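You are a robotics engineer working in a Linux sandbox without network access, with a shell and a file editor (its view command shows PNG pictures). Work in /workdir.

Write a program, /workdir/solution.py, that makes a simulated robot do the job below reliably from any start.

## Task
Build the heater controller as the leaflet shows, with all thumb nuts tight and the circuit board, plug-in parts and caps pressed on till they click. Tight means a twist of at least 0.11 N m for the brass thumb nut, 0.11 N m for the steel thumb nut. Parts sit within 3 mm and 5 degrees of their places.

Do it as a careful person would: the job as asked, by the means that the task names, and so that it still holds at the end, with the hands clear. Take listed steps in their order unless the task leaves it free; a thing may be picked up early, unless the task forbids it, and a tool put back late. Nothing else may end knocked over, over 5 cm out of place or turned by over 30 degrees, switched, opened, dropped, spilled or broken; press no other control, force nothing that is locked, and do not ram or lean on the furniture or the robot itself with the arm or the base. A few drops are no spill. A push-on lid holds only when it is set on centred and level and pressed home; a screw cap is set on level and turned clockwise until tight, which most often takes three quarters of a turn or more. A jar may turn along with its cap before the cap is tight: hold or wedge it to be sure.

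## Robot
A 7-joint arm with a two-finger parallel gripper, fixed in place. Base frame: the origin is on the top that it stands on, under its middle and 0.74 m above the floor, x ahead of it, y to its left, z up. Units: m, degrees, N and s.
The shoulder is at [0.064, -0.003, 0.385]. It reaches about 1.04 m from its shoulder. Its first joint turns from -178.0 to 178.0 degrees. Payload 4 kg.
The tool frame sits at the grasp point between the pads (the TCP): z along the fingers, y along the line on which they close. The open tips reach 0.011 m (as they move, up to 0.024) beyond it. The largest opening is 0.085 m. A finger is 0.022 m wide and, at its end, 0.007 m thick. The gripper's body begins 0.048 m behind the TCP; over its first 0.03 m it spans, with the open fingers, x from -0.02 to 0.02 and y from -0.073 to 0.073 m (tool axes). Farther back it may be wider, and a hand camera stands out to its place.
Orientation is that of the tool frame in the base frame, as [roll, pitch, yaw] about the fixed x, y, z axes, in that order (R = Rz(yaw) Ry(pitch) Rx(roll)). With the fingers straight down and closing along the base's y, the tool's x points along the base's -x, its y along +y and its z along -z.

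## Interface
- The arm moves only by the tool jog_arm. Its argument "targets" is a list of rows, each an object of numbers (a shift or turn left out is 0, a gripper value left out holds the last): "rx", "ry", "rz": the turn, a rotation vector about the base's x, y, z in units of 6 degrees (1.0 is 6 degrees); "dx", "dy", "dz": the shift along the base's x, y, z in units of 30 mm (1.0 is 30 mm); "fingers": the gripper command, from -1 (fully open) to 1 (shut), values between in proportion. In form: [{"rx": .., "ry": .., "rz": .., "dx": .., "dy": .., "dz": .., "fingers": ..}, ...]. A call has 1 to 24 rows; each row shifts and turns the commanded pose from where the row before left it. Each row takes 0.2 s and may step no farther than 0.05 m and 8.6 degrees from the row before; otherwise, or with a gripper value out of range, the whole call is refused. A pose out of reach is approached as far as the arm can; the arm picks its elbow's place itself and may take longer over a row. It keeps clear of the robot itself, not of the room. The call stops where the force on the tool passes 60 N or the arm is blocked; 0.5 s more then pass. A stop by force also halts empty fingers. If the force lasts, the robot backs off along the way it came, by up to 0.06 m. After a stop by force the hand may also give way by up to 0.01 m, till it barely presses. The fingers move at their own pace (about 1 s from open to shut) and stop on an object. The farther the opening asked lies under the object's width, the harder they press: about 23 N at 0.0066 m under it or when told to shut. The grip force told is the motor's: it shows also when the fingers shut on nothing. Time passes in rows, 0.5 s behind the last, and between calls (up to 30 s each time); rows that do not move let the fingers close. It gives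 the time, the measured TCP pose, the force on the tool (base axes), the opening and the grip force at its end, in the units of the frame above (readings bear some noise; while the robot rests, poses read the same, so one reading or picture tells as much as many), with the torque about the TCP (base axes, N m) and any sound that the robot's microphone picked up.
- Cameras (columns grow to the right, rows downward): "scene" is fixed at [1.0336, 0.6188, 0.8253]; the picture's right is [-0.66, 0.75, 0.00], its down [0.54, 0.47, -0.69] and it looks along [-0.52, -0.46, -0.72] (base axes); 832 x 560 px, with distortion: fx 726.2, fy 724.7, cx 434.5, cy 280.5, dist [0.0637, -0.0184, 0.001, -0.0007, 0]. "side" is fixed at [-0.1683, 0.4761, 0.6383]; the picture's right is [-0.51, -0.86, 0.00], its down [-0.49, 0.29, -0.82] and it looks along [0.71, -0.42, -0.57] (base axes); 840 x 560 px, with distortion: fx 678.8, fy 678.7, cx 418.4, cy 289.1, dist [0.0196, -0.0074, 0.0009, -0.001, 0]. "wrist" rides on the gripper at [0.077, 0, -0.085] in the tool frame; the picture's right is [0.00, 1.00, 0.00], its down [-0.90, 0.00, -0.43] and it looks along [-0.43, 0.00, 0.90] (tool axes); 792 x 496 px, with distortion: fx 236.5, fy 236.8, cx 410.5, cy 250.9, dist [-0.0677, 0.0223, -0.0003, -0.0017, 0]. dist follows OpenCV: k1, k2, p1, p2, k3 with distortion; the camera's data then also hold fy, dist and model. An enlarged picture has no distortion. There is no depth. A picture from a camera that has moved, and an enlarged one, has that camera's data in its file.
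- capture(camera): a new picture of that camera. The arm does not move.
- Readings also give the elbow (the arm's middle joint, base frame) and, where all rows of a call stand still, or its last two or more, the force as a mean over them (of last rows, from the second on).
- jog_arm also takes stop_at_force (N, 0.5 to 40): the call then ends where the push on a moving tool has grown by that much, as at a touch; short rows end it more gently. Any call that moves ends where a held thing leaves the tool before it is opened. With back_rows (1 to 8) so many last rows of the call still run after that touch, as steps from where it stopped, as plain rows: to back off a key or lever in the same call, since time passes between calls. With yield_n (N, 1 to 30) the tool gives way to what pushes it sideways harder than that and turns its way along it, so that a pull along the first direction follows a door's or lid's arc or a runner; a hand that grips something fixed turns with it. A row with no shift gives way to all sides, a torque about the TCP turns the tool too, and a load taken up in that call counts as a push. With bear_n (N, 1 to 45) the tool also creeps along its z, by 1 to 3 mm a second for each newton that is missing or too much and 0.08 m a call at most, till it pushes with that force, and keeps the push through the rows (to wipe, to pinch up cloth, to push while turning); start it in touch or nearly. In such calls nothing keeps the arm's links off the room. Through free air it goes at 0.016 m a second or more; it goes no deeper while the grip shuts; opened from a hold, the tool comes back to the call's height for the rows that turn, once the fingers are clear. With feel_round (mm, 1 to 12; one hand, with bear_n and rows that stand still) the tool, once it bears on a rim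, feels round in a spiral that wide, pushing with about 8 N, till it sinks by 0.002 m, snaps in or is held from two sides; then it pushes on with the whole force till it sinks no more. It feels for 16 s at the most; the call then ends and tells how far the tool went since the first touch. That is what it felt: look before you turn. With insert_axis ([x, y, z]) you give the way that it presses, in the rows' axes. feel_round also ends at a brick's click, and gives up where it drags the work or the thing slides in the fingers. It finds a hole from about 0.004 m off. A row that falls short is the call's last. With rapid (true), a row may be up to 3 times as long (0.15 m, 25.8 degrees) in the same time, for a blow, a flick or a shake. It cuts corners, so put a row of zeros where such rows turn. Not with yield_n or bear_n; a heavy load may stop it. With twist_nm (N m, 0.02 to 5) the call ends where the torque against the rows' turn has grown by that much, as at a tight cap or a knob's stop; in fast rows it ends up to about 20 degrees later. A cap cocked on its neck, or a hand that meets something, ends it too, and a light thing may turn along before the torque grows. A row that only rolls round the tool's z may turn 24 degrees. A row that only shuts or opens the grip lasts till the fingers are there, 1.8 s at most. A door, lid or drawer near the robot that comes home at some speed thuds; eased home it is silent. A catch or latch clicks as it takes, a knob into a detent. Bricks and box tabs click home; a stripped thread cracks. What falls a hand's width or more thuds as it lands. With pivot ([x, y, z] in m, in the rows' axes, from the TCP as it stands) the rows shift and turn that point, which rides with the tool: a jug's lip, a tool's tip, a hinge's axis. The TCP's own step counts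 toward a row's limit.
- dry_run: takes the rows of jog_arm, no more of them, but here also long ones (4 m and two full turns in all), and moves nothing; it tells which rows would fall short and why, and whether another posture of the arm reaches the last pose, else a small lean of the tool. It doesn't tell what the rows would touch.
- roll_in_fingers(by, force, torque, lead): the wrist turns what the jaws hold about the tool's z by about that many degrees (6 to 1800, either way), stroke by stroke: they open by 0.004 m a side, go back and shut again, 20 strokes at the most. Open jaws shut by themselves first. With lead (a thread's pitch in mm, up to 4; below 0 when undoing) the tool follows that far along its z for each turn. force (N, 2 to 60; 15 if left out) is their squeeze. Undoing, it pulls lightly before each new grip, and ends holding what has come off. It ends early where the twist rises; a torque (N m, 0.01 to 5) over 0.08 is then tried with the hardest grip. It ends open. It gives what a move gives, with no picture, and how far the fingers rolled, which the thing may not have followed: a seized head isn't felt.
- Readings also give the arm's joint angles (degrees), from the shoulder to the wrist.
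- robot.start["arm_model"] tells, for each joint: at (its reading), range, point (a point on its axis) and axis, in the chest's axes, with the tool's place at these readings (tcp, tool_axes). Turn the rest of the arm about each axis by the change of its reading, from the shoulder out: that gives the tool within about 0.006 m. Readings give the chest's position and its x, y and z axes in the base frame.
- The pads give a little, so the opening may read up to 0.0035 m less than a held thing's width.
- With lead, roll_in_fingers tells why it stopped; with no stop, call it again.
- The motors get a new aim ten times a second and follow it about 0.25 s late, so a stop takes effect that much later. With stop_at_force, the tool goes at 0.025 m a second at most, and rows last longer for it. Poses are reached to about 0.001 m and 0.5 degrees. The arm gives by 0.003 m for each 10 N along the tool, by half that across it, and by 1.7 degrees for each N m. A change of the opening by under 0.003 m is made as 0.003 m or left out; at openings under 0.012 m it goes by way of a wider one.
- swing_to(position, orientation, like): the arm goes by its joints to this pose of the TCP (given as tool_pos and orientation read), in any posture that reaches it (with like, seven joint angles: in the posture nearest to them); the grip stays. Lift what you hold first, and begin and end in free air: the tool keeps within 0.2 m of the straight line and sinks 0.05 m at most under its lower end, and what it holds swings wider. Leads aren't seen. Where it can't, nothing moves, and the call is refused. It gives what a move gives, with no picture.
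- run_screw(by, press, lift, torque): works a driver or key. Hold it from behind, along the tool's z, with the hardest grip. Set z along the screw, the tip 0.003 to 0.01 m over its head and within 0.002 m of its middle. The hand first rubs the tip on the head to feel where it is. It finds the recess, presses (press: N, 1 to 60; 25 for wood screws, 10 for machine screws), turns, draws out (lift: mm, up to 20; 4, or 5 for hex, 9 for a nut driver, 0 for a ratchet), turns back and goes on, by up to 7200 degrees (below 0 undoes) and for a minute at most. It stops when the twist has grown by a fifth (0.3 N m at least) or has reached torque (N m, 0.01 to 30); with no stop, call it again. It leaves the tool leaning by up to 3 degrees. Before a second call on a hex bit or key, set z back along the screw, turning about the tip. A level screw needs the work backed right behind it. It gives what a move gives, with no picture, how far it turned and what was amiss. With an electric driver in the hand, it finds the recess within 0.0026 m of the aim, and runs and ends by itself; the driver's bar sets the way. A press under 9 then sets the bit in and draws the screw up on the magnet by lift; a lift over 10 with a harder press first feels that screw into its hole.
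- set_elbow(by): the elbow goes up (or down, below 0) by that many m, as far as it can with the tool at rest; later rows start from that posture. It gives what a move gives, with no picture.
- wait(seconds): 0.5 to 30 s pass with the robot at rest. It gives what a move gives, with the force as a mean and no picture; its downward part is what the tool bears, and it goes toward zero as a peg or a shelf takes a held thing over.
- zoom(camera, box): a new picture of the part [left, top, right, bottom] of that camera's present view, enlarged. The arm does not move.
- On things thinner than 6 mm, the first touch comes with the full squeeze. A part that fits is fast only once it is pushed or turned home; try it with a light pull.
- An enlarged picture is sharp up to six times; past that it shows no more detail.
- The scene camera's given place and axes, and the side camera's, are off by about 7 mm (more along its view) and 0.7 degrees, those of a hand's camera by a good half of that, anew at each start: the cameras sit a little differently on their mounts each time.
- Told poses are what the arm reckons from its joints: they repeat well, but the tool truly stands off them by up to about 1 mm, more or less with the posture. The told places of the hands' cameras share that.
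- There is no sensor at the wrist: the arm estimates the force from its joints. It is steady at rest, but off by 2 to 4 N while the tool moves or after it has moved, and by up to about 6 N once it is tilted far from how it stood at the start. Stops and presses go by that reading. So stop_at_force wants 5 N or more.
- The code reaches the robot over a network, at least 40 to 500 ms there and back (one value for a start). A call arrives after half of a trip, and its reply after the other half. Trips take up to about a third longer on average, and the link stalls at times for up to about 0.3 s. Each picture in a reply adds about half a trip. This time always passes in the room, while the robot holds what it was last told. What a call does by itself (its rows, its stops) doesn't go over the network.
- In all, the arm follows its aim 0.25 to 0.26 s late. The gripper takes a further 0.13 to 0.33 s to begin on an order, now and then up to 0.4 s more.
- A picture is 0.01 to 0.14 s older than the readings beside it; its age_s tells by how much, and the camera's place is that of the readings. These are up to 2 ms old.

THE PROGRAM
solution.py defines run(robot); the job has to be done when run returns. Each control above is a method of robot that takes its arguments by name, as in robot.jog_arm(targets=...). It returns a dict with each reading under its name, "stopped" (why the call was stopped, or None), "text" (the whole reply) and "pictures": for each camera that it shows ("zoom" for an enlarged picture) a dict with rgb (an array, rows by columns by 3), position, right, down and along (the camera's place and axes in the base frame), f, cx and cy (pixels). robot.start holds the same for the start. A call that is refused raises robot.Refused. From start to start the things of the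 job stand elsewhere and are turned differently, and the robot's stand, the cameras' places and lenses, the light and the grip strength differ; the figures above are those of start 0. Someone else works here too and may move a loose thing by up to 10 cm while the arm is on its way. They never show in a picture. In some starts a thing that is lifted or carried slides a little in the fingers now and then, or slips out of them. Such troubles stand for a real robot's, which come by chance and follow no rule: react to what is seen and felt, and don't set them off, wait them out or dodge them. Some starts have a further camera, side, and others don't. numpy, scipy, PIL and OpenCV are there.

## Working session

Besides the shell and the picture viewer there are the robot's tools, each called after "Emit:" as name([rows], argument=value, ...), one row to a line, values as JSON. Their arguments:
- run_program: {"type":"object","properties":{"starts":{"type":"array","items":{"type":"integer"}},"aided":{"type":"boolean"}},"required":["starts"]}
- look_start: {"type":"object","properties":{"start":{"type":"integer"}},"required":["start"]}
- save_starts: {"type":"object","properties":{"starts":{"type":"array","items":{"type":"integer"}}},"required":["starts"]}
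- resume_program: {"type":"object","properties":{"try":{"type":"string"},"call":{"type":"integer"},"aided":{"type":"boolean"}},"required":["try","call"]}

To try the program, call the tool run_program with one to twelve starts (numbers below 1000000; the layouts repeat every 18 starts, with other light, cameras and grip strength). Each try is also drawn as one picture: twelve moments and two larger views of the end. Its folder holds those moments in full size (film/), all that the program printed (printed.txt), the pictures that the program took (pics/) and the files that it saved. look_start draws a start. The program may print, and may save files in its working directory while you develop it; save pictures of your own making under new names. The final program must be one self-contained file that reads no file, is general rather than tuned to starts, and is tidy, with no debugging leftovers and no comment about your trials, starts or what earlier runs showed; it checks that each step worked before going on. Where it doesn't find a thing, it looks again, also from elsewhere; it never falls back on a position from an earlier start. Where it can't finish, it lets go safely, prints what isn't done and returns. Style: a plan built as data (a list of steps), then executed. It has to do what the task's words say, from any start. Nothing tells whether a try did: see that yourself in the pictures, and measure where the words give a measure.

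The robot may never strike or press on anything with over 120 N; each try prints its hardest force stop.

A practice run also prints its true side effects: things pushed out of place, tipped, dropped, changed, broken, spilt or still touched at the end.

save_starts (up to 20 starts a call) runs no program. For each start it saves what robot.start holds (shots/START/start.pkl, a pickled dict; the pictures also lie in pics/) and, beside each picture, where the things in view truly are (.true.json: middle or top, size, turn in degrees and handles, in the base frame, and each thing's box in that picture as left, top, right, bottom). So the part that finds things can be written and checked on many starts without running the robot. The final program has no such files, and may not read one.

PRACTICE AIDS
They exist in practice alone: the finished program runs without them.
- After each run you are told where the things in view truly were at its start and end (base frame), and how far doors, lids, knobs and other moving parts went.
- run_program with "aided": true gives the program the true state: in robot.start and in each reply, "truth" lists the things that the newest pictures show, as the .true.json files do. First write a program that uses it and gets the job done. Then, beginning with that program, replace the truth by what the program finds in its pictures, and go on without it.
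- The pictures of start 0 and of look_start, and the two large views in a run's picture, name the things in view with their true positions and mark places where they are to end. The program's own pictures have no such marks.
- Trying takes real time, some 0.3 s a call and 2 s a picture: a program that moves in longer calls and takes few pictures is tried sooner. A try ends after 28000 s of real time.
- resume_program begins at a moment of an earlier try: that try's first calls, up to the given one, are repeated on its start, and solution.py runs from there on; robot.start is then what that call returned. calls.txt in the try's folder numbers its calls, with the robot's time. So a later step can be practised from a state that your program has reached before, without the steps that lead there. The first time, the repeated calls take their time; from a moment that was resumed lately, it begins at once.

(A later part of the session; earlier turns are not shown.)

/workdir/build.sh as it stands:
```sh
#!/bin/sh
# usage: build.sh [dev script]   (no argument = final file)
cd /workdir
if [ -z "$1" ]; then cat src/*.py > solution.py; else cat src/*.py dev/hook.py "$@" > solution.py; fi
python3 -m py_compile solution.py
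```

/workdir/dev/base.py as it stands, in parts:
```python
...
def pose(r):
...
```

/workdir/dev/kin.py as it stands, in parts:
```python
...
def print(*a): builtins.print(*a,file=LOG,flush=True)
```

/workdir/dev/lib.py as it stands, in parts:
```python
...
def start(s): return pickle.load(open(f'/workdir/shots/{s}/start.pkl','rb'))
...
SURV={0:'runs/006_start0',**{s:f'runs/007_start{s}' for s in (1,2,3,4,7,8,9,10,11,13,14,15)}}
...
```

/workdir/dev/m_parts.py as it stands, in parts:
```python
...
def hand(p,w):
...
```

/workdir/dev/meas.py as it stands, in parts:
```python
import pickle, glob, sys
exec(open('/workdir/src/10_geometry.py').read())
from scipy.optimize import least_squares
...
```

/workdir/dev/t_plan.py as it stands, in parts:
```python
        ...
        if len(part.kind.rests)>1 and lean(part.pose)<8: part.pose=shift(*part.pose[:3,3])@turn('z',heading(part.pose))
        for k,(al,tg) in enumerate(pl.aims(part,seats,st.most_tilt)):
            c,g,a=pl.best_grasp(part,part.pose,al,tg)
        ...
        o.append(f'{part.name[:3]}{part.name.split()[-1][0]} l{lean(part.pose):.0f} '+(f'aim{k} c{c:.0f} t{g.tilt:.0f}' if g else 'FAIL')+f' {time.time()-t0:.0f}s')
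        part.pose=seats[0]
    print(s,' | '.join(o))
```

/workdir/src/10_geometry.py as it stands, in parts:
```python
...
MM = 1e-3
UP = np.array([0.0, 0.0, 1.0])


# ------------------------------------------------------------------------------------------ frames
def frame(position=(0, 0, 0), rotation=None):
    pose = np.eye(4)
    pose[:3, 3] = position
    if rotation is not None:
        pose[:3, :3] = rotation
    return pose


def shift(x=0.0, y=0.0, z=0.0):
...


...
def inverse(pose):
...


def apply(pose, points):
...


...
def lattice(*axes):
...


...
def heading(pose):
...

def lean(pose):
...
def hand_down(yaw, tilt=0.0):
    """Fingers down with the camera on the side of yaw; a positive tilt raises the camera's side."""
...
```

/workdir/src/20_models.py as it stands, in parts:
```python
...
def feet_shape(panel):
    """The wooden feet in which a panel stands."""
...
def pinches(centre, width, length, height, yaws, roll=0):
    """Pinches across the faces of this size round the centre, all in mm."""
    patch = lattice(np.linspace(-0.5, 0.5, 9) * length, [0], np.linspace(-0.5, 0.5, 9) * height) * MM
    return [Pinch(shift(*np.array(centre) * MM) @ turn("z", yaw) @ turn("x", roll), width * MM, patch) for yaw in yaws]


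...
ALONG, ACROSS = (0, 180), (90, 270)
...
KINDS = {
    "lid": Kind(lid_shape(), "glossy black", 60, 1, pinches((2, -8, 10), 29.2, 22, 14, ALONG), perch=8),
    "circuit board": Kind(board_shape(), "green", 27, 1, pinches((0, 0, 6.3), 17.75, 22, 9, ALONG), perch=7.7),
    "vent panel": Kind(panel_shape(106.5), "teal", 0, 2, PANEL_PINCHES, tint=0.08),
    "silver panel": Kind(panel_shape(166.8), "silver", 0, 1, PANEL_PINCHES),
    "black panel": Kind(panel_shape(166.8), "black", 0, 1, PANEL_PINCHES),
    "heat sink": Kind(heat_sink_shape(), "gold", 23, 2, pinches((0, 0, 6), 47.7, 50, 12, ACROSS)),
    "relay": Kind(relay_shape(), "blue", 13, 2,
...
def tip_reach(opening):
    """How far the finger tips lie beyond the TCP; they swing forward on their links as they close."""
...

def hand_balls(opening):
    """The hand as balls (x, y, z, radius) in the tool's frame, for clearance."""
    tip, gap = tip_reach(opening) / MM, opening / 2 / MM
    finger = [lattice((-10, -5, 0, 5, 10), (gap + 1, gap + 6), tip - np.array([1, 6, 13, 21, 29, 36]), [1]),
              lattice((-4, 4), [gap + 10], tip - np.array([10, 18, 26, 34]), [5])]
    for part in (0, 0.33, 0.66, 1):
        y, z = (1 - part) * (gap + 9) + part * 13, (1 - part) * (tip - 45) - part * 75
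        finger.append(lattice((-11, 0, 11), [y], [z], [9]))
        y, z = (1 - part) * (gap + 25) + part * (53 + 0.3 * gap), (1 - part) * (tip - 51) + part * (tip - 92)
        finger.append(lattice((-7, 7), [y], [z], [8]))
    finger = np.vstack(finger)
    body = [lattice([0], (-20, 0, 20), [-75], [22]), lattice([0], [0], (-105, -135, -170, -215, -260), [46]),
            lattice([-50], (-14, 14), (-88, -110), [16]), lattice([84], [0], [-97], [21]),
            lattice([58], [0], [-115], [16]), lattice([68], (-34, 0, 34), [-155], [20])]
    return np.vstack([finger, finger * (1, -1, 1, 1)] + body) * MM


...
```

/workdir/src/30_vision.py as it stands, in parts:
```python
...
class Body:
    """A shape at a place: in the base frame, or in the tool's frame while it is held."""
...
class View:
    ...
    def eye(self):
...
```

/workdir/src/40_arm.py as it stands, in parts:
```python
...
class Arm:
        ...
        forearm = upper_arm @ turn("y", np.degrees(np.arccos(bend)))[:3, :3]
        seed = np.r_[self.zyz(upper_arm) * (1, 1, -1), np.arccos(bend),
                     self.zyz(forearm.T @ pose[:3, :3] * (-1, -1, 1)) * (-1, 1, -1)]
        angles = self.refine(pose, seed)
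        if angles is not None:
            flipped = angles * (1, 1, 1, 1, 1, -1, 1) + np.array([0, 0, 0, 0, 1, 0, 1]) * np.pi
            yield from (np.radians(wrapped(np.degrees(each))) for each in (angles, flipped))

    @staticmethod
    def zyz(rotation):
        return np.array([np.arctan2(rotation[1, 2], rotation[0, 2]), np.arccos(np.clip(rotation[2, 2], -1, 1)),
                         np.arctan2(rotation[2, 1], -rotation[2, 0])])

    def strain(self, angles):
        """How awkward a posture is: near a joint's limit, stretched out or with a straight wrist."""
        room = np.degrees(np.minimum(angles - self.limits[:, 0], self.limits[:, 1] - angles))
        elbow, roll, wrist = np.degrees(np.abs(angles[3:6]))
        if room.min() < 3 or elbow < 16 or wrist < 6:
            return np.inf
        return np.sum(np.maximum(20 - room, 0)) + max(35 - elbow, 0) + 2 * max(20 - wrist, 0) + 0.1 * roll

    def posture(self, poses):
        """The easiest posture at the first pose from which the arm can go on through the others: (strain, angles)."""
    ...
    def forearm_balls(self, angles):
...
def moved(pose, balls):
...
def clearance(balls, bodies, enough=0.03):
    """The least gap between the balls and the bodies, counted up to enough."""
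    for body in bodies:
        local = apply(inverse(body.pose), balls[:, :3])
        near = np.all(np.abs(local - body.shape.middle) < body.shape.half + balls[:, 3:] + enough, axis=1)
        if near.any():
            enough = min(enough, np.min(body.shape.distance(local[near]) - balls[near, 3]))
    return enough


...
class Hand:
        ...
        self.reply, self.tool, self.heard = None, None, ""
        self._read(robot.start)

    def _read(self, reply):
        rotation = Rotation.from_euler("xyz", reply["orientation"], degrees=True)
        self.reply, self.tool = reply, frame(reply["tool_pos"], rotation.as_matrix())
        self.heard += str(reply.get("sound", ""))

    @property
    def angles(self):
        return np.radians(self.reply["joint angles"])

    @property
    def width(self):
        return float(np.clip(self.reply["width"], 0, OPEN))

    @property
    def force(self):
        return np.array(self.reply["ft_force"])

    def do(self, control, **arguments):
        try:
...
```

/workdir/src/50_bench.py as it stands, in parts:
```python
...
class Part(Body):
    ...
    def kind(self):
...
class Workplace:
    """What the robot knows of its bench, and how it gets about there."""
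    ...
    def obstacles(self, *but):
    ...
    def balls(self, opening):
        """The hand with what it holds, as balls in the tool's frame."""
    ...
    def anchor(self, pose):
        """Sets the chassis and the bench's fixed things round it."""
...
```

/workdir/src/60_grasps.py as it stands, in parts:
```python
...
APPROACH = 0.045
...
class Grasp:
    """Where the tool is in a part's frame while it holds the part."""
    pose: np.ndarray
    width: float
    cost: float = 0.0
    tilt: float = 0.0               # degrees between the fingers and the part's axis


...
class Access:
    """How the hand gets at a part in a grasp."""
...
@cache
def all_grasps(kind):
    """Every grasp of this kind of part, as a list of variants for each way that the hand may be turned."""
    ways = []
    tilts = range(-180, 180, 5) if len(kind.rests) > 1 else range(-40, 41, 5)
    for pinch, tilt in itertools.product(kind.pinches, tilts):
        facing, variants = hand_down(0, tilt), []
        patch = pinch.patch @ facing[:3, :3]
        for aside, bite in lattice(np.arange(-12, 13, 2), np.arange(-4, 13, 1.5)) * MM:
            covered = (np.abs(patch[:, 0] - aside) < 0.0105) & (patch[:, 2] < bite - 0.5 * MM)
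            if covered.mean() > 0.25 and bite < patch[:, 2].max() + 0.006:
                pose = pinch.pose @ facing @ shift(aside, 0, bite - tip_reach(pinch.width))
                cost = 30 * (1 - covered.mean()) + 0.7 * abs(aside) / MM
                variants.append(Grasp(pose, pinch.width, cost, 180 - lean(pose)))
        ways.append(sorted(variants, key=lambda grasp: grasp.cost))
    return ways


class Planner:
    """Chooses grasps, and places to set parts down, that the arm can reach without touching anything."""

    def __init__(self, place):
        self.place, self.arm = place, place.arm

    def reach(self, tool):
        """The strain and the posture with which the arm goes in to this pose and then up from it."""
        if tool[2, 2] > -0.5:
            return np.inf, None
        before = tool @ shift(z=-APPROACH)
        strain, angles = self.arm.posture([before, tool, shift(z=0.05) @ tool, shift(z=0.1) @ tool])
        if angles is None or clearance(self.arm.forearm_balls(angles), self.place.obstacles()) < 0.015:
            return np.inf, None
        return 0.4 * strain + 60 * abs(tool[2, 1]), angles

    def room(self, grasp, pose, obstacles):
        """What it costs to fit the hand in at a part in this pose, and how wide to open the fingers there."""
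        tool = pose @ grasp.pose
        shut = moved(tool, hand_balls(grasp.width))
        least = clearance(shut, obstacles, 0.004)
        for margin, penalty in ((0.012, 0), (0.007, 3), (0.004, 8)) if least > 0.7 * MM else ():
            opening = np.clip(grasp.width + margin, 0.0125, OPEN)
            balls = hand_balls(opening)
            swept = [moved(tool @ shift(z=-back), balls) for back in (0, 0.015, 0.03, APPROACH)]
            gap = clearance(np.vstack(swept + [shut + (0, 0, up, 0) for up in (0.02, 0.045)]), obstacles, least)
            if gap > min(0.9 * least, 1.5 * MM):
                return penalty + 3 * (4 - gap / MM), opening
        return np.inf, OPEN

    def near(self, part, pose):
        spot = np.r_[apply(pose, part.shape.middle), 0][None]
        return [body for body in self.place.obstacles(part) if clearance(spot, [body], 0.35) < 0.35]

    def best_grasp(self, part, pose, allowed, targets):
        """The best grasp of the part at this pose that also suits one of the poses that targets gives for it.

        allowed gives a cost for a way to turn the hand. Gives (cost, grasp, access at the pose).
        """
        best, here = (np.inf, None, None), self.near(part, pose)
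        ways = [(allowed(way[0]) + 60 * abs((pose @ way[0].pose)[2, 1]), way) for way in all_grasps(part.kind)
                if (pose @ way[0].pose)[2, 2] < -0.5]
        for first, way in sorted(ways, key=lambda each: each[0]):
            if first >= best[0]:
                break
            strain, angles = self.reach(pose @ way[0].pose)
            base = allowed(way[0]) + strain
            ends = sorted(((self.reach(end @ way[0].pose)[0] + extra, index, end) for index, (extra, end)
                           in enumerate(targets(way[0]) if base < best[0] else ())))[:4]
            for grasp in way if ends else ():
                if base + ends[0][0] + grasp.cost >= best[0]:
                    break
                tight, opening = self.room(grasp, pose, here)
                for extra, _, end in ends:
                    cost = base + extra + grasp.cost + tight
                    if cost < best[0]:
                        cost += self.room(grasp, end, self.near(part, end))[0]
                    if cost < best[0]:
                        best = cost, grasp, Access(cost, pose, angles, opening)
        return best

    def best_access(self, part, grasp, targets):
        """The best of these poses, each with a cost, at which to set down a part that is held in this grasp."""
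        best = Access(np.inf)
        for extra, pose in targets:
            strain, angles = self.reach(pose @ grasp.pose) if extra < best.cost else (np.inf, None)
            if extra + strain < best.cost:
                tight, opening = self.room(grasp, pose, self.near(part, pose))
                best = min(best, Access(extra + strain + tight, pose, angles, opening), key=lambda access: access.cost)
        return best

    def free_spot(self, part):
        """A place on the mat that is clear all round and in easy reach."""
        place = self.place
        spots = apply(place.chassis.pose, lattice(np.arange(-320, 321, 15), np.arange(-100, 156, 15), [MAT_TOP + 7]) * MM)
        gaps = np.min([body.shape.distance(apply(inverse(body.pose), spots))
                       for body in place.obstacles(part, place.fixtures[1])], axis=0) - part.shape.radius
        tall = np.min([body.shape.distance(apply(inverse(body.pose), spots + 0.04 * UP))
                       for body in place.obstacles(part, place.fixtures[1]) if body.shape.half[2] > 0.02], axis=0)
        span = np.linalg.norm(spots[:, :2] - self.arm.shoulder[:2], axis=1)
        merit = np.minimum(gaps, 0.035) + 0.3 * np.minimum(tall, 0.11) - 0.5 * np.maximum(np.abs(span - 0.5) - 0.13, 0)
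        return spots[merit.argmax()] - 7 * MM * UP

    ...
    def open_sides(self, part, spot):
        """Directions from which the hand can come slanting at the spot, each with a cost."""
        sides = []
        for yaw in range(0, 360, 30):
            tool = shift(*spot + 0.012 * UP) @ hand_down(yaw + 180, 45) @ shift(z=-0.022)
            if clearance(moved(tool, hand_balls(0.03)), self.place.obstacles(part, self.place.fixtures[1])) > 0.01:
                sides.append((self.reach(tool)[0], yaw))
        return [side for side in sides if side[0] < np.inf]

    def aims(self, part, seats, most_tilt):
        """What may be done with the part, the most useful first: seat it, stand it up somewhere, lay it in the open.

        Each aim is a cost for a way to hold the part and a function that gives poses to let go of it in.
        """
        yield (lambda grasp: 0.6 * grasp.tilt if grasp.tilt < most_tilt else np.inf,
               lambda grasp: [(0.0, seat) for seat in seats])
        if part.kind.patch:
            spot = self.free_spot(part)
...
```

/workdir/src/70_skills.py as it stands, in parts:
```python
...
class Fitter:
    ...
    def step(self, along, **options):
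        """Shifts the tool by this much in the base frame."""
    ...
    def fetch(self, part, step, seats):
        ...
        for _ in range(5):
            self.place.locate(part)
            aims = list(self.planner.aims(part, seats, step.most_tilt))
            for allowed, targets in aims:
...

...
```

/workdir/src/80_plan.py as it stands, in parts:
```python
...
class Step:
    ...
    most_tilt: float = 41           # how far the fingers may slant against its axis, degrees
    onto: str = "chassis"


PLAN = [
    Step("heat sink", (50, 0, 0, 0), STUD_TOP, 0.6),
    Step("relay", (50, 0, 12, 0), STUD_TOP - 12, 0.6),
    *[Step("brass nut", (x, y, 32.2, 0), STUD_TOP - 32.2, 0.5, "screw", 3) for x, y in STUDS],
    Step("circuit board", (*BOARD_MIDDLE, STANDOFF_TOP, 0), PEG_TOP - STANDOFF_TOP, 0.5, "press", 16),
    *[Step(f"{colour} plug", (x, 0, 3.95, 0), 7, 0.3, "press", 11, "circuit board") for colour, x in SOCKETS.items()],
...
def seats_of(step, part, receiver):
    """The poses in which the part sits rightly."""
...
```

```bash
cd /workdir && python3 - <<'E'
p='/workdir/src/60_grasps.py'; s=open(p).read()
old=s[s.index('    def reach(self, tool):'):s.index('    def room(')]
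new='''    def reach(self, tool):
        """What it costs the arm to go in to this pose and then up from it, and the posture to do it in."""
        key = np.round(tool * 300).astype(int).tobytes()
        if key not in self.reached:
            way = [tool @ shift(z=-APPROACH), tool, shift(z=0.05) @ tool, shift(z=0.09) @ tool]
            strain, angles = self.arm.posture(way) if tool[2, 2] < -0.45 else (np.inf, None)
            if angles is not None and clearance(self.arm.forearm_balls(angles), self.place.fixtures) < 0.015:
                strain = np.inf
            self.reached[key] = 0.4 * strain + 60 * abs(tool[2, 1]) + 0.008 * (180 - lean(tool)) ** 2, angles
        return self.reached[key]

'''
s=s.replace(old,new).replace("self.place, self.arm = place, place.arm","self.place, self.arm, self.reached = place, place.arm, {}")
open(p,'w').write(s)
E
cat > dev/t_dbg.py <<'E'
exec(open('/workdir/dev/lib.py').read())
class R: pass
def fmt(p): return f"[{p[0,3]*1e3:.2f} {p[1,3]*1e3:.2f} {p[2,3]*1e3:.2f} | {' '.join('%.2f'%x for x in Rotation.from_matrix(p[:3,:3]).as_euler('xyz',degrees=True))}]"
s,i=int(sys.argv[1]),int(sys.argv[2])
ch,m=pickle.load(open(SURV[s]+'/cal.pkl','rb')); r=R(); r.start=start(s); w=Workplace(r,[x.part for x in PLAN]); w.anchor(ch); w.hand.mount=m
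P,F=pickle.load(open(f'/workdir/dev/surv{s}.pkl','rb'))
for p,q in zip(w.parts,P): p.pose=q
w.fixtures+=[Body(feet_shape(KINDS['vent panel' if abs(x)<0.06 else 'black panel'].shape),p) for x,p in F]
pl=Planner(w); part=w.parts[i]; st=PLAN[i]; seats=seats_of(st,part,w.chassis); print(fmt(part.pose))
for way in all_grasps(part.kind):
    g=way[0]
    if round(g.tilt)%10: continue
    print(round(heading(g.pose)),round(g.tilt),len(way),'g%.0f'%g.cost,'reach %.0f'%pl.reach(part.pose@g.pose)[0],[round(pl.reach(x@g.pose)[0],0) for x in seats[:2]],'room',min(round(pl.room(g,part.pose,pl.near(part,part.pose))[0]+g.cost,0) for g in way),[min(round(pl.room(g,x,pl.near(part,x))[0]+g.cost,0) for g in way) for x in seats[:2]])
E
export OMP_NUM_THREADS=1 OPENBLAS_NUM_THREADS=1; python3 dev/t_dbg.py 0 0 | sed 's/np.float64//g'; python3 dev/t_dbg.py 0 9 | sed 's/np.float64//g'
```

```text
[880.10 109.92 10.31 | 14.12 2.60 80.08]
90 40 104 g17 reach 10 [(15.0), (inf)] room inf [(inf), (inf)]
90 30 99 g17 reach inf [(9.0), (9.0)] room 39.0 [(inf), (inf)]
90 20 93 g19 reach inf [(4.0), (4.0)] room 37.0 [(inf), (inf)]
90 10 92 g20 reach inf [(2.0), (2.0)] room 31.0 [(39.0), (36.0)]
90 0 69 g19 reach inf [(0.0), (0.0)] room 32.0 [(35.0), (35.0)]
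90 10 92 g20 reach inf [(2.0), (2.0)] room 29.0 [(36.0), (39.0)]
90 20 93 g19 reach inf [(4.0), (4.0)] room 31.0 [(inf), (inf)]
90 30 99 g17 reach inf [(9.0), (9.0)] room 30.0 [(inf), (inf)]
90 40 104 g17 reach inf [(inf), (15.0)] room 27.0 [(inf), (inf)]
-90 40 104 g17 reach inf [(inf), (15.0)] room 27.0 [(inf), (inf)]
-90 30 99 g17 reach inf [(9.0), (9.0)] room 30.0 [(inf), (inf)]
-90 20 93 g19 reach inf [(4.0), (4.0)] room 31.0 [(inf), (inf)]
-90 10 92 g20 reach inf [(2.0), (2.0)] room 29.0 [(36.0), (39.0)]
-90 0 69 g19 reach inf [(0.0), (0.0)] room 32.0 [(35.0), (35.0)]
-90 10 92 g20 reach inf [(2.0), (2.0)] room 31.0 [(39.0), (36.0)]
-90 20 93 g19 reach inf [(4.0), (4.0)] room 37.0 [(inf), (inf)]
-90 30 99 g17 reach inf [(9.0), (9.0)] room 39.0 [(inf), (inf)]
-90 40 104 g17 reach 10 [(15.0), (inf)] room inf [(inf), (inf)]
[287.04 -52.47 10.64 | 1.90 -0.01 0.04]
0 40 130 g6 reach 15 [(16.0)] room 29.0 [(8.0)]
0 30 130 g5 reach 9 [(7.0)] room 5.0 [(7.0)]
0 20 129 g4 reach 6 [(3.0)] room 4.0 [(6.0)]
0 10 128 g4 reach 17 [(1.0)] room 4.0 [(6.0)]
0 0 126 g5 reach inf [(0.0)] room 5.0 [(8.0)]
0 10 128 g4 reach inf [(8.0)] room 4.0 [(12.0)]
0 20 129 g4 reach inf [(14.0)] room 4.0 [(15.0)]
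0 30 130 g5 reach inf [(13.0)] room inf [(17.0)]
0 40 130 g6 reach inf [(inf)] room inf [(15.0)]
180 40 130 g6 reach inf [(inf)] room inf [(15.0)]
180 30 130 g5 reach inf [(17.0)] room inf [(17.0)]
180 20 129 g4 reach inf [(14.0)] room 4.0 [(15.0)]
180 10 128 g4 reach inf [(8.0)] room 4.0 [(12.0)]
180 0 126 g5 reach inf [(5.0)] room 5.0 [(8.0)]
180 10 128 g4 reach 17 [(6.0)] room 4.0 [(6.0)]
180 20 129 g4 reach 11 [(11.0)] room 4.0 [(6.0)]
180 30 130 g5 reach 14 [(16.0)] room 5.0 [(7.0)]
180 40 130 g6 reach 19 [(27.0)] room 6.0 [(8.0)]
```

```bash
cd /workdir && python3 - <<'E'
p='/workdir/src/60_grasps.py'; s=open(p).read()
old=s[s.index('    ways = []\n    tilts ='):s.index('class Planner')]
new='''    ways = []
    tilts = range(-180, 180, 5) if len(kind.rests) > 1 else range(-55, 56, 5)
    for pinch, tilt in itertools.product(kind.pinches, tilts):
        facing, (length, _, height) = hand_down(0, tilt), np.ceil(pinch.patch.max(0) / MM / 2) * 2
        tips = lattice(np.arange(-length - 6, length + 7, 2), [0], np.arange(-height - 6, height + 7, 1.5)) * MM
        x, _, z = np.moveaxis((pinch.patch - tips[:, None]) @ facing[:3, :3], 2, 0)
        covered = ((np.abs(x) < 0.0105) & (z < -0.5 * MM) & (z > -0.03)).sum(1)
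        costs = 30 * (1 - covered / covered.max()) + 0.7 * np.abs(tips @ facing[:3, 0]) / MM
        useful = (covered > 0.25 * covered.max()) & (z.max(1) > -0.006)
        poses = [pinch.pose @ shift(*tip) @ facing @ shift(z=-tip_reach(pinch.width)) for tip in tips[useful]]
        ways.append(sorted((Grasp(pose, pinch.width, cost) for pose, cost in zip(poses, costs[useful])),
                           key=lambda grasp: grasp.cost))
    return ways


'''
s=s.replace(old,new)
s=s.replace('''    tilt: float = 0.0               # degrees between the fingers and the part's axis
''','''
    @property
    def tilt(self):
        """The angle between the fingers and the part's axis."""
        return 180 - lean(self.pose)
''')
old=s[s.index('    def best_grasp('):s.index('    def best_access(')]
new='''    def best_grasp(self, part, pose, allowed, targets):
        """The best grasp of the part at this pose that also suits one of the poses that targets gives for it.

        allowed gives a cost for a grasp. Gives (cost, grasp, access at the pose).
        """
        best, here = (np.inf, None, None), self.near(part, pose)
        ways = [way for way in all_grasps(part.kind) if (pose @ way[0].pose)[2, 2] < -0.45]
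        for way in sorted(ways, key=lambda way: allowed(way[0]) + self.slant(pose @ way[0].pose)):
            if allowed(way[0]) + self.slant(pose @ way[0].pose) >= best[0]:
                break
            for grasp in way if self.reach(pose @ way[0].pose)[0] < np.inf else ():
                cost = allowed(grasp) + grasp.cost + self.reach(pose @ way[0].pose)[0]
                if cost >= best[0] or self.grazes(grasp, pose, here):
                    continue
                ends = list(targets(grasp))
                cost += min((self.slant(end @ grasp.pose) + extra for extra, end in ends), default=np.inf)
                tight, opening = self.room(grasp, pose, here) if cost < best[0] else (np.inf, None)
                if cost + tight < best[0]:
                    strain, angles = self.reach(pose @ grasp.pose)
                    cost = allowed(grasp) + grasp.cost + strain + tight
                    cost += self.best_access(part, grasp, ends, best[0] - cost, way[0]).cost
                    best = min(best, (cost, grasp, Access(cost, pose, angles, opening)), key=lambda each: each[0])
        return best

'''
s=s.replace(old,new)
old=s[s.index('    def best_access('):s.index('    def free_spot(')]
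new='''    def best_access(self, part, grasp, targets, limit=np.inf, like=None):
        """The best of these poses, each with a cost, at which to set down a part that is held in this grasp."""
        best = Access(np.inf)
        for extra, pose in targets:
            strain, angles = self.reach(pose @ (like or grasp).pose) if extra < min(limit, best.cost) else (np.inf, None)
            if extra + strain < min(limit, best.cost):
                tight, opening = self.room(grasp, pose, self.near(part, pose))
                best = min(best, Access(extra + strain + tight, pose, angles, opening), key=lambda access: access.cost)
        return best

'''
s=s.replace(old,new)
s=s.replace("0.4 * strain + 60 * abs(tool[2, 1]) + 0.008 * (180 - lean(tool)) ** 2, angles","0.4 * strain + self.slant(tool), angles")
s=s.replace('''    def reach(self, tool):''','''    @staticmethod
    def slant(tool):
        return 60 * abs(tool[2, 1]) + 0.008 * (180 - lean(tool)) ** 2

    def reach(self, tool):''')
s=s.replace('''    def room(self''','''    @staticmethod
    def grazes(grasp, pose, obstacles):
        """A quick test of whether the finger tips would touch something."""
        tips = lattice((-0.01, 0.01), (-grasp.width / 2 - 0.004, grasp.width / 2 + 0.004), [tip_reach(grasp.width) - MM], [MM])
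        return clearance(moved(pose @ grasp.pose, tips), obstacles, MM) < 0.7 * MM

    def room(self''')
s=s.replace('''lambda grasp: 0.6 * grasp.tilt if grasp.tilt < most_tilt else np.inf,''','''lambda grasp: 0.3 * grasp.tilt if step.suits(grasp) else np.inf,''').replace("def aims(self, part, seats, most_tilt):","def aims(self, part, step, seats):")
open(p,'w').write(s)
p='/workdir/src/20_models.py'; s=open(p).read()
s=s.replace('''    patch = lattice(np.linspace(-0.5, 0.5, 9) * length, [0], np.linspace(-0.5, 0.5, 9) * height) * MM
''','''    x, z = (np.linspace(-size / 2, size / 2, int(size / 1.3) + 1) for size in (length, height))
    patch = lattice(x, [0], z) * MM
''')
s=s.replace('''23, 2, pinches((0, 0, 6), 47.7, 50, 12, ACROSS)),''','''23, 2,
                      pinches((0, 0, 6), 47.7, 56, 12, ACROSS) + pinches((0, 0, 6), 79.7, 30, 12, ALONG)),''')
s=s.replace('''def hand_balls(opening):''','''@cache
def hand_balls(opening):''')
open(p,'w').write(s)
p='/workdir/src/70_skills.py'; s=open(p).read()
s=s.replace("aims(part, seats, step.most_tilt)","aims(part, step, seats)")
open(p,'w').write(s)
p='/workdir/src/80_plan.py'; s=open(p).read()
s=s.replace('''    onto: str = "chassis"
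''','''    onto: str = "chassis"

    def suits(self, grasp):
        centred = np.linalg.norm(grasp.pose[:2, 3]) < 1.6 * MM
        return grasp.tilt < self.most_tilt and (centred or self.fastening != "screw")
''')
open(p,'w').write(s)
E
sed -i 's/pl.aims(part,seats,st.most_tilt)/pl.aims(part,st,seats)/' dev/t_plan.py
export OMP_NUM_THREADS=1 OPENBLAS_NUM_THREADS=1; (timeout 550 python3 dev/t_plan.py 0 1 2 3 4 7 > /tmp/a.txt 2>&1 &) ; timeout 550 python3 dev/t_plan.py 8 9 10 11 13 14 15 > /tmp/b.txt 2>&1; cat /tmp/a.txt /tmp/b.txt
```

```text
/workdir/src/60_grasps.py:113: RuntimeWarning: invalid value encountered in scalar subtract
  cost += self.best_access(part, grasp, ends, best[0] - cost, way[0]).cost
/workdir/src/60_grasps.py:113: RuntimeWarning: invalid value encountered in scalar subtract
  cost += self.best_access(part, grasp, ends, best[0] - cost, way[0]).cost
```

```bash
cd /workdir; pkill -f t_plan.py; ls dev/surv*.pkl; sed -i "s/^        part.pose=seats\[0\]/        part.pose=seats[0]; V_ and print(o[-1],flush=True)/; s/^class R: pass/class R: pass\nV_=os.environ.get('V')/; s/print(s,' | '.join(o))/print(s,' | '.join(o),flush=True)/" dev/t_plan.py; export OMP_NUM_THREADS=1 OPENBLAS_NUM_THREADS=1; V=1 timeout -s INT 100 python3 -m cProfile -s cumtime dev/t_plan.py 0 2>&1 | cut -c1-150 | head -50
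```

```text
dev/surv0.pkl
dev/surv1.pkl
dev/surv10.pkl
dev/surv11.pkl
dev/surv13.pkl
dev/surv2.pkl
dev/surv3.pkl
dev/surv4.pkl
dev/surv8.pkl
dev/surv9.pkl
/workdir/src/60_grasps.py:113: RuntimeWarning: invalid value encountered in scalar subtract
  cost += self.best_access(part, grasp, ends, best[0] - cost, way[0]).cost
heas l14 aim1 c58 t40 3s
relr l3 aim0 c17 t5 1s
bran l0 aim0 c30 t0 4s
bran l0 aim0 c19 t0 1s
cirb l0 aim0 c15 t0 1s
redp l89 aim1 c76 t55 7s
blup l88 aim1 c69 t45 4s
yelp l91 aim1 c66 t45 9s
purp l89 aim1 c69 t45 9s
silp l2 aim0 c17 t15 1s
blap l2 aim0 c16 t15 1s
venp l2 aim0 c18 t15 5s
venp l2 aim0 c20 t20 1s
lidl l0 aim0 c1 t0 0s
sten l0 aim0 c19 t0 7s
sten l0 aim0 c13 t0 3s
grec l0 aim0 c13 t0 8s
orac l0 aim0 c31 t10 7s
0 heas l14 aim1 c58 t40 3s | relr l3 aim0 c17 t5 1s | bran l0 aim0 c30 t0 4s | bran l0 aim0 c19 t0 1s | cirb l0 aim0 c15 t0 1s | redp l89 aim1 c76 t55
         53018283 function calls (53002032 primitive calls) in 75.117 seconds

   Ordered by: cumulative time

   ncalls  tottime  percall  cumtime  percall filename:lineno(function)
    526/1    0.011    0.000   75.265   75.265 {built-in method builtins.exec}
        1    0.003    0.003   75.265   75.265 t_plan.py:1(<module>)
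       23    0.351    0.015   73.795    3.208 60_grasps.py:93(best_grasp)
   102818    9.689    0.000   33.605    0.000 40_arm.py:97(clearance)
    44011    0.161    0.000   21.537    0.000 60_grasps.py:69(grazes)
       15    9.229    0.615   21.495    1.433 60_grasps.py:30(all_grasps)
    84898    0.290    0.000   13.765    0.000 60_grasps.py:58(reach)
     1809    0.096    0.000   12.451    0.007 40_arm.py:73(posture)
      836    0.056    0.000   11.850    0.014 60_grasps.py:117(best_access)
    22306    0.979    0.000   10.225    0.000 40_arm.py:28(refine)
     3745    0.164    0.000   10.153    0.003 60_grasps.py:75(room)
  3253558    2.973    0.000    9.262    0.000 10_geometry.py:22(frame)
  1170764    3.911    0.000    7.492    0.000 10_geometry.py:43(inverse)
  3481008    5.026    0.000    6.781    0.000 _twodim_base_impl.py:176(eye)
  2919579    6.236    0.000    6.236    0.000 {method 'reduce' of 'numpy.ufunc' objects}
  2005781    0.558    0.000    5.977    0.000 10_geometry.py:30(shift)
  1170623    0.708    0.000    5.088    0.000 fromnumeric.py:2589(all)
  1246760    4.882    0.000    5.035    0.000 10_geometry.py:47(apply)
  1170632    1.144    0.000    4.380    0.000 fromnumeric.py:89(_wrapreduction_any_all)
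    66702    3.808    0.000    4.368    0.000 40_arm.py:17(forward)
    90563    2.063    0.000    4.188    0.000 10_geometry.py:176(distance)
   207939    0.489    0.000    3.874    0.000 {built-in method builtins.sorted}
    15111    0.574    0.000    3.387    0.000 40_arm.py:39(solutions)
     1915    0.038    0.000    3.189    0.002 60_grasps.py:89(near)
```

```bash
cd /workdir && python3 - <<'E'
p='/workdir/src/60_grasps.py'; s=open(p).read()
old=s[s.index('@cache\ndef all_grasps'):s.index('class Planner')]
new='''def grasp_at(pinch, tilt, tip=(0, 0, 0), cost=0.0):
    """The grasp with the fingers at this tilt and their tips at this point of the pinch."""
    return Grasp(pinch.pose @ shift(*tip) @ hand_down(0, tilt) @ shift(z=-tip_reach(pinch.width)), pinch.width, cost)


@cache
def variants(pinch, tilt):
    """The grasps of a pinch at one tilt, deeper and shallower and to either side, the firmest first."""
    facing, (length, _, height) = hand_down(0, tilt)[:3, :3], np.ceil(pinch.patch.max(0) / MM / 2) * 2 + 6
    tips = lattice(np.arange(-length, length + 1, 2), [0], np.arange(-height, height + 1, 1.5)) * MM
    x, _, z = np.moveaxis((pinch.patch - tips[:, None]) @ facing, 2, 0)
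    covered = ((np.abs(x) < 0.0105) & (z < -0.5 * MM) & (z > -0.03)).sum(1)
    costs = 30 * (1 - covered / covered.max()) + 0.7 * np.abs(tips @ facing[:, 0]) / MM
    useful = (covered > 0.25 * covered.max()) & (z.max(1) > -0.006)
    return [grasp_at(pinch, tilt, tips[k], costs[k]) for k in np.argsort(costs) if useful[k]]


'''
s=s.replace(old,new)
old=s[s.index('        best, here = (np.inf, None, None)'):s.index('    def best_access(')]
new='''        best, ways, here = (np.inf, None, None), [], self.near(part, pose, 0.35)
        close = self.near(part, pose, part.shape.radius + 0.025)
        for pinch, tilt in itertools.product(part.kind.pinches, range(-180, 180, 5)):
            plain = grasp_at(pinch, tilt)
            if (pose @ plain.pose)[2, 2] < -0.45:
                ways.append((allowed(plain) + self.slant(pose @ plain.pose), plain, pinch, tilt))
        for least, plain, pinch, tilt in sorted(ways, key=lambda way: way[0]):
            strain = self.reach(pose @ plain.pose)[0] if least < best[0] else np.inf
            for grasp in variants(pinch, tilt) if strain < np.inf else ():
                cost = allowed(grasp) + grasp.cost + strain
                ends = targets(grasp) if cost < best[0] and not self.grazes(grasp, pose, close) else []
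                if not ends or cost + ends[0][0] + self.slant(ends[0][1] @ grasp.pose) >= best[0]:
                    continue
                tight, opening = self.room(grasp, pose, here)
                if cost + tight < best[0]:
                    cost += tight + self.best_access(part, grasp, ends, best[0] - cost - tight, plain).cost
                    if cost < best[0] and self.reach(pose @ grasp.pose)[0] < np.inf:
                        best = cost, grasp, Access(cost, pose, self.reach(pose @ grasp.pose)[1], opening)
        return best

'''
s=s.replace(old,new)
old=s[s.index('    def near('):s.index('    def best_grasp(')]
new='''    def near(self, part, pose, distance):
        spot = np.r_[apply(pose, part.shape.middle), 0][None]
        return [body for body in self.place.obstacles(part) if clearance(spot, [body], distance) < distance]

'''
s=s.replace(old,new).replace("self.room(grasp, pose, self.near(part, pose))","self.room(grasp, pose, self.place.obstacles(part))").replace("[], self.near(part, pose, 0.35)","[], self.place.obstacles(part)")
old=s[s.index('    def near('):s.index('    def best_grasp(')]
s=s.replace(old,'').replace("        close = self.near(part, pose, part.shape.radius + 0.025)\n","").replace("self.grazes(grasp, pose, close)","self.grazes(grasp, pose, here)")
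s=s.replace('''        return [side for side in sides if side[0] < np.inf]''','''        return sorted(side for side in sides if side[0] < np.inf)''')
s=s.replace('''        least = clearance(shut, obstacles, 0.004)''','''        least = clearance(shut, obstacles, 0.004)''')
open(p,'w').write(s)
p='/workdir/src/40_arm.py'; s=open(p).read()
s=s.replace('''    for body in bodies:
        local = apply(inverse(body.pose), balls[:, :3])
''','''    centre = balls[:, :3].mean(0)
    extent = np.max(np.linalg.norm(balls[:, :3] - centre, axis=1) + balls[:, 3])
    for body in bodies:
        rotation, origin = body.pose[:3, :3], body.pose[:3, 3]
        if max(np.abs((centre - origin) @ rotation - body.shape.middle) - body.shape.half) > extent + enough:
            continue
        local = (balls[:, :3] - origin) @ rotation
''')
open(p,'w').write(s)
p='/workdir/src/10_geometry.py'; s=open(p).read()
s=s.replace('''UP = np.array([0.0, 0.0, 1.0])
''','''UP = np.array([0.0, 0.0, 1.0])
IDENTITY = np.eye(4)
''').replace("    pose = np.eye(4)\n","    pose = IDENTITY.copy()\n")
open(p,'w').write(s)
E
export OMP_NUM_THREADS=1 OPENBLAS_NUM_THREADS=1; (timeout 280 python3 dev/t_plan.py 0 1 2 3 4 > /tmp/a.txt 2>&1 &) ; timeout 280 python3 dev/t_plan.py 8 9 10 11 13 > /tmp/b.txt 2>&1; sleep 15; cat /tmp/a.txt /tmp/b.txt; ./build.sh dev/x_a.py
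```

```text
0 heas l14 aim1 c56 t35 4s | relr l3 aim0 c17 t5 1s | bran l0 aim0 c30 t0 1s | bran l0 aim0 c18 t0 1s | cirb l0 aim0 c15 t5 1s | redp l89 aim1 c76 t55 3s | blup l88 aim1 c69 t45 2s | yelp l91 aim1 c66 t45 3s | purp l89 aim1 c69 t45 3s | silp l2 aim0 c15 t15 1s | blap l2 aim0 c13 t15 0s | venp l2 aim0 c18 t15 3s | venp l2 aim0 c19 t20 0s | lidl l0 aim0 c1 t0 0s | sten l0 aim0 c19 t0 2s | sten l0 aim0 c11 t0 2s | grec l0 aim0 c13 t0 3s | orac l0 aim0 c31 t10 2s
1 heas l2 aim0 c49 t20 1s | relr l0 aim0 c12 t10 1s | bran l0 aim0 c10 t0 2s | bran l171 aim2 c100 t115 22s | cirb l0 aim0 c10 t5 0s | redp l90 aim2 c36 t90 4s | blup l90 aim1 c66 t50 3s | yelp l88 aim2 c33 t90 3s | purp l90 aim2 c31 t90 4s | silp l3 aim0 c10 t10 0s | blap l2 aim0 c8 t10 0s | venp l2 aim0 c13 t10 2s | venp l2 aim0 c12 t15 0s | lidl l0 aim0 c6 t10 0s | sten l0 aim0 c8 t0 1s | sten l8 aim1 c33 t30 5s | grec l8 aim0 c25 t5 5s | orac l81 aim1 c51 t30 7s
2 heas l1 aim1 c98 t50 1s | relr l2 aim0 c25 t15 1s | bran l0 aim0 c11 t0 0s | bran l0 aim0 c32 t0 1s | cirb l0 aim0 c0 t0 0s | redp l89 aim1 c81 t60 2s | blup l90 aim1 c76 t55 2s | yelp l91 aim1 c67 t45 2s | purp l91 aim2 c45 t90 5s | silp l2 aim0 c14 t15 1s | blap l3 aim0 c12 t15 0s | venp l2 aim0 c9 t0 1s | venp l2 aim0 c10 t10 0s | lidl l0 aim0 c5 t5 0s | sten l12 aim1 c41 t25 6s | sten l86 aim1 c80 t60 7s | grec l0 aim0 c12 t0 3s | orac l0 aim0 c15 t0 2s
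3 heas l1 aim0 c61 t25 1s | relr l0 aim0 c14 t5 1s | bran l0 aim0 c24 t0 1s | bran l0 aim0 c16 t0 1s | cirb l0 aim0 c11 t5 0s | redp l89 aim2 c29 t90 3s | blup l0 aim0 c16 t5 1s | yelp l89 aim2 c43 t90 4s | purp l67 aim1 c50 t20 4s | silp l2 aim0 c16 t15 0s | blap l3 aim0 c15 t15 0s | venp l3 aim0 c24 t15 2s | venp l2 aim0 c12 t15 1s | lidl l0 aim0 c1 t0 0s | sten l0 aim1 c39 t20 17s | sten l87 aim1 c75 t35 8s | grec l0 aim0 c32 t5 3s | orac l0 aim0 c20 t5 4s
4 heas l1 aim0 c46 t20 1s | relr l0 aim0 c7 t0 0s | bran l87 aim2 c57 t100 10s | bran l90 aim1 c70 t50 7s | cirb l0 aim0 c11 t5 0s | redp l91 aim2 c34 t90 7s | blup l90 aim1 c69 t45 2s | yelp l90 aim2 c32 t90 3s | purp l91 aim1 c67 t45 3s | silp l2 aim0 c17 t15 0s | blap l2 aim0 c15 t15 0s | venp l2 aim0 c17 t15 3s | venp l2 aim0 c19 t15 0s | lidl l0 aim0 c1 t0 0s | sten l0 aim0 c19 t0 1s | sten l0 aim0 c9 t0 0s | grec l0 aim0 c12 t0 2s | orac l0 aim0 c6 t0 4s
8 heas l2 aim0 c60 t30 1s | relr l0 aim0 c6 t0 1s | bran l0 aim0 c25 t0 1s | bran l0 aim0 c11 t0 2s | cirb l0 aim0 c11 t5 0s | redp l88 aim1 c75 t60 3s | blup l89 aim2 c32 t90 3s | yelp l96 aim2 c36 t90 5s | purp l89 aim1 c72 t45 3s | silp l2 aim0 c17 t15 1s | blap l2 aim0 c15 t15 0s | venp l2 aim0 c17 t15 3s | venp l2 aim0 c19 t15 0s | lidl l0 aim0 c1 t0 0s | sten l96 aim2 c87 t90 4s | sten l83 aim1 c68 t25 8s | grec l0 aim0 c15 t0 3s | orac l0 aim0 c13 t0 4s
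9 heas l1 aim1 c92 t50 1s | relr l0 aim0 c11 t10 0s | bran l0 aim0 c23 t0 1s | bran l89 aim1 c134 t60 6s | cirb l0 aim0 c9 t5 0s | redp l92 aim2 c36 t85 3s | blup l91 aim1 c73 t50 3s | yelp l89 aim2 c28 t90 3s | purp l0 aim0 c20 t0 1s | silp l2 aim0 c7 t5 0s | blap l2 aim0 c6 t5 0s | venp l2 aim0 c14 t10 2s | venp l2 aim0 c9 t10 0s | lidl l0 aim0 c14 t15 0s | sten l0 aim0 c8 t0 0s | sten l84 aim1 c76 t40 6s | grec l0 aim0 c10 t0 2s | orac l0 aim0 c12 t0 2s
10 heas l0 aim0 c55 t25 1s | relr l1 aim0 c6 t0 0s | bran l0 aim0 c8 t0 0s | bran l93 aim1 c91 t45 7s | cirb l0 aim0 c6 t5 0s | redp l90 aim2 c32 t90 3s | blup l93 aim2 c33 t90 3s | yelp l84 aim1 c65 t45 2s | purp l88 aim2 c39 t90 4s | silp l2 aim0 c15 t15 0s | blap l2 aim0 c13 t15 0s | venp l2 aim0 c14 t10 2s | venp l2 aim0 c14 t15 1s | lidl l0 aim0 c3 t5 0s | sten l0 aim1 c63 t30 16s | sten l0 aim1 c28 t20 5s | grec l94 aim2 c41 t100 13s | orac l0 aim0 c15 t5 4s
11 heas l12 aim0 c29 t5 5s | relr l0 aim0 c8 t5 1s | bran l0 aim0 c8 t0 1s | bran l89 aim2 c19 t90 6s | cirb l0 aim0 c1 t0 0s | redp l91 aim1 c85 t50 2s | blup l89 aim1 c66 t50 3s | yelp l91 aim1 c67 t35 3s | purp l91 aim1 c74 t60 2s | silp l3 aim0 c6 t0 0s | blap l2 aim0 c5 t5 0s | venp l2 aim0 c9 t0 1s | venp l2 aim0 c4 t0 0s | lidl l0 aim0 c10 t5 0s | sten l0 aim0 c8 t0 1s | sten l0 aim0 c8 t0 0s | grec l0 aim0 c10 t0 2s | orac l0 aim0 c10 t0 3s
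13 heas l1 aim0 c75 t35 1s | relr l0 aim0 c5 t0 0s | bran l0 aim1 c23 t15 10s | bran l10 aim1 c41 t15 5s | cirb l0 aim0 c5 t5 0s | redp l90 aim2 c28 t90 4s | blup l89 aim1 c77 t40 2s | yelp l9 aim0 c21 t0 6s | purp l91 aim1 c67 t45 2s | silp l2 aim0 c15 t15 1s | blap l3 aim0 c15 t15 0s | venp l2 aim0 c13 t5 2s | venp l2 aim0 c15 t15 1s | lidl l0 aim0 c3 t0 0s | sten l0 aim0 c7 t0 1s | sten l0 aim1 c47 t30 11s | grec l0 aim0 c21 t10 4s | orac l0 aim0 c12 t0 2s
```

Emit:
run_program(starts=[0,4])

```text
start 0: the program ran to its end; ended at 680 s after 348 calls; force stops 0; side effects: none; picture: runs/008_start0/film.png
truly, at the start (base frame, m): gold heat sink middle [0.882, 0.109, 0.017], turned -100.0 degrees; white relay middle [0.759, 0.179, 0.021], turned 172.0 degrees; silver socket panel middle [0.287, -0.051, 0.036], turned -180.0 degrees; black mains panel middle [0.287, -0.109, 0.036], turned -180.0 degrees; teal vent panel middle [0.307, 0.056, 0.036], turned -180.0 degrees; teal vent panel middle [0.267, 0.003, 0.036], turned -180.0 degrees; black controller lid middle [0.76, -0.045, 0.027], turned -180.0 degrees; brass thumb nut middle [0.398, -0.087, 0.017], turned -86.0 degrees; brass thumb nut middle [0.281, 0.201, 0.006], turned 33.0 degrees; green circuit board middle [0.322, 0.13, 0.024], turned -180.0 degrees; red fuse middle [0.393, -0.044, 0.018], turned -136.0 degrees; blue timer module middle [0.756, 0.107, 0.018], turned -72.0 degrees; yellow capacitor middle [0.509, 0.099, 0.018], turned -100.0 degrees; purple sensor module middle [0.394, 0.127, 0.018], turned -38.0 degrees; steel thumb nut middle [0.427, 0.17, 0.017], turned 115.0 degrees; steel thumb nut middle [0.352, 0.183, 0.017], turned 116.0 degrees
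truly, at the end (base frame, m): gold heat sink middle [0.572, -0.01, 0.024], turned -180.0 degrees; white relay middle [0.572, -0.009, 0.04], turned -180.0 degrees; silver socket panel middle [0.521, 0.053, 0.043], turned -180.0 degrees; black mains panel middle [0.287, -0.111, 0.036], turned -180.0 degrees; teal vent panel middle [0.612, -0.009, 0.043], turned -90.0 degrees; teal vent panel middle [0.267, 0.003, 0.036], turned -180.0 degrees; black controller lid middle [0.76, -0.045, 0.027], turned -180.0 degrees; brass thumb nut middle [0.398, -0.087, 0.017], turned -86.0 degrees; brass thumb nut middle [0.571, 0.015, 0.059], turned -52.0 degrees; green circuit board middle [0.492, -0.03, 0.031], turned -180.0 degrees; red fuse middle [0.523, -0.03, 0.042], turned 0.0 degrees; blue timer module middle [0.756, 0.107, 0.018], turned -72.0 degrees; yellow capacitor middle [0.509, 0.099, 0.018], turned -100.0 degrees; purple sensor module middle [0.394, 0.127, 0.018], turned -38.0 degrees; steel thumb nut middle [0.427, 0.17, 0.017], turned 115.0 degrees; steel thumb nut middle [0.352, 0.183, 0.017], turned 116.0 degrees

start 4: the program ran to its end; ended at 132 s after 38 calls; force stops 0; side effects: none; picture: runs/008_start4/film.png
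truly, at the start (base frame, m): gold heat sink middle [0.848, 0.161, 0.017], turned -13.0 degrees; white relay middle [0.747, 0.165, 0.021], turned -180.0 degrees; silver socket panel middle [0.287, -0.001, 0.036], turned -180.0 degrees; black mains panel middle [0.287, -0.059, 0.036], turned -180.0 degrees; teal vent panel middle [0.307, 0.106, 0.036], turned -180.0 degrees; teal vent panel middle [0.267, 0.053, 0.036], turned -180.0 degrees; black controller lid middle [0.76, 0.005, 0.027], turned -180.0 degrees; brass thumb nut middle [0.145, 0.203, 0.008], turned 97.0 degrees; brass thumb nut middle [0.503, 0.257, 0.008], turned -176.0 degrees; green circuit board middle [0.322, 0.18, 0.024], turned -180.0 degrees; red fuse middle [0.592, 0.151, 0.018], turned 174.0 degrees; blue timer module middle [0.703, 0.142, 0.018], turned 8.0 degrees; yellow capacitor middle [0.719, 0.229, 0.018], turned -25.0 degrees; purple sensor module middle [0.451, 0.177, 0.018], turned -75.0 degrees; steel thumb nut middle [0.511, 0.135, 0.017], turned 137.0 degrees; steel thumb nut middle [0.397, 0.042, 0.017], turned 60.0 degrees
truly, at the end (base frame, m): gold heat sink middle [0.836, 0.189, 0.017], turned -11.0 degrees; white relay middle [0.747, 0.165, 0.021], turned -180.0 degrees; silver socket panel middle [0.287, -0.001, 0.036], turned -180.0 degrees; black mains panel middle [0.287, -0.059, 0.036], turned -180.0 degrees; teal vent panel middle [0.307, 0.106, 0.036], turned -180.0 degrees; teal vent panel middle [0.267, 0.053, 0.036], turned -180.0 degrees; black controller lid middle [0.76, 0.005, 0.027], turned -180.0 degrees; brass thumb nut middle [0.145, 0.203, 0.008], turned 97.0 degrees; brass thumb nut middle [0.503, 0.257, 0.008], turned -176.0 degrees; green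 circuit board middle [0.322, 0.18, 0.024], turned -180.0 degrees; red fuse middle [0.592, 0.151, 0.018], turned 174.0 degrees; blue timer module middle [0.703, 0.142, 0.018], turned 8.0 degrees; yellow capacitor middle [0.719, 0.229, 0.018], turned -25.0 degrees; purple sensor module middle [0.451, 0.177, 0.018], turned -75.0 degrees; steel thumb nut middle [0.511, 0.135, 0.017], turned 138.0 degrees; steel thumb nut middle [0.397, 0.042, 0.017], turned 60.0 degrees
fail heat sink the heat sink is no longer where it was
```

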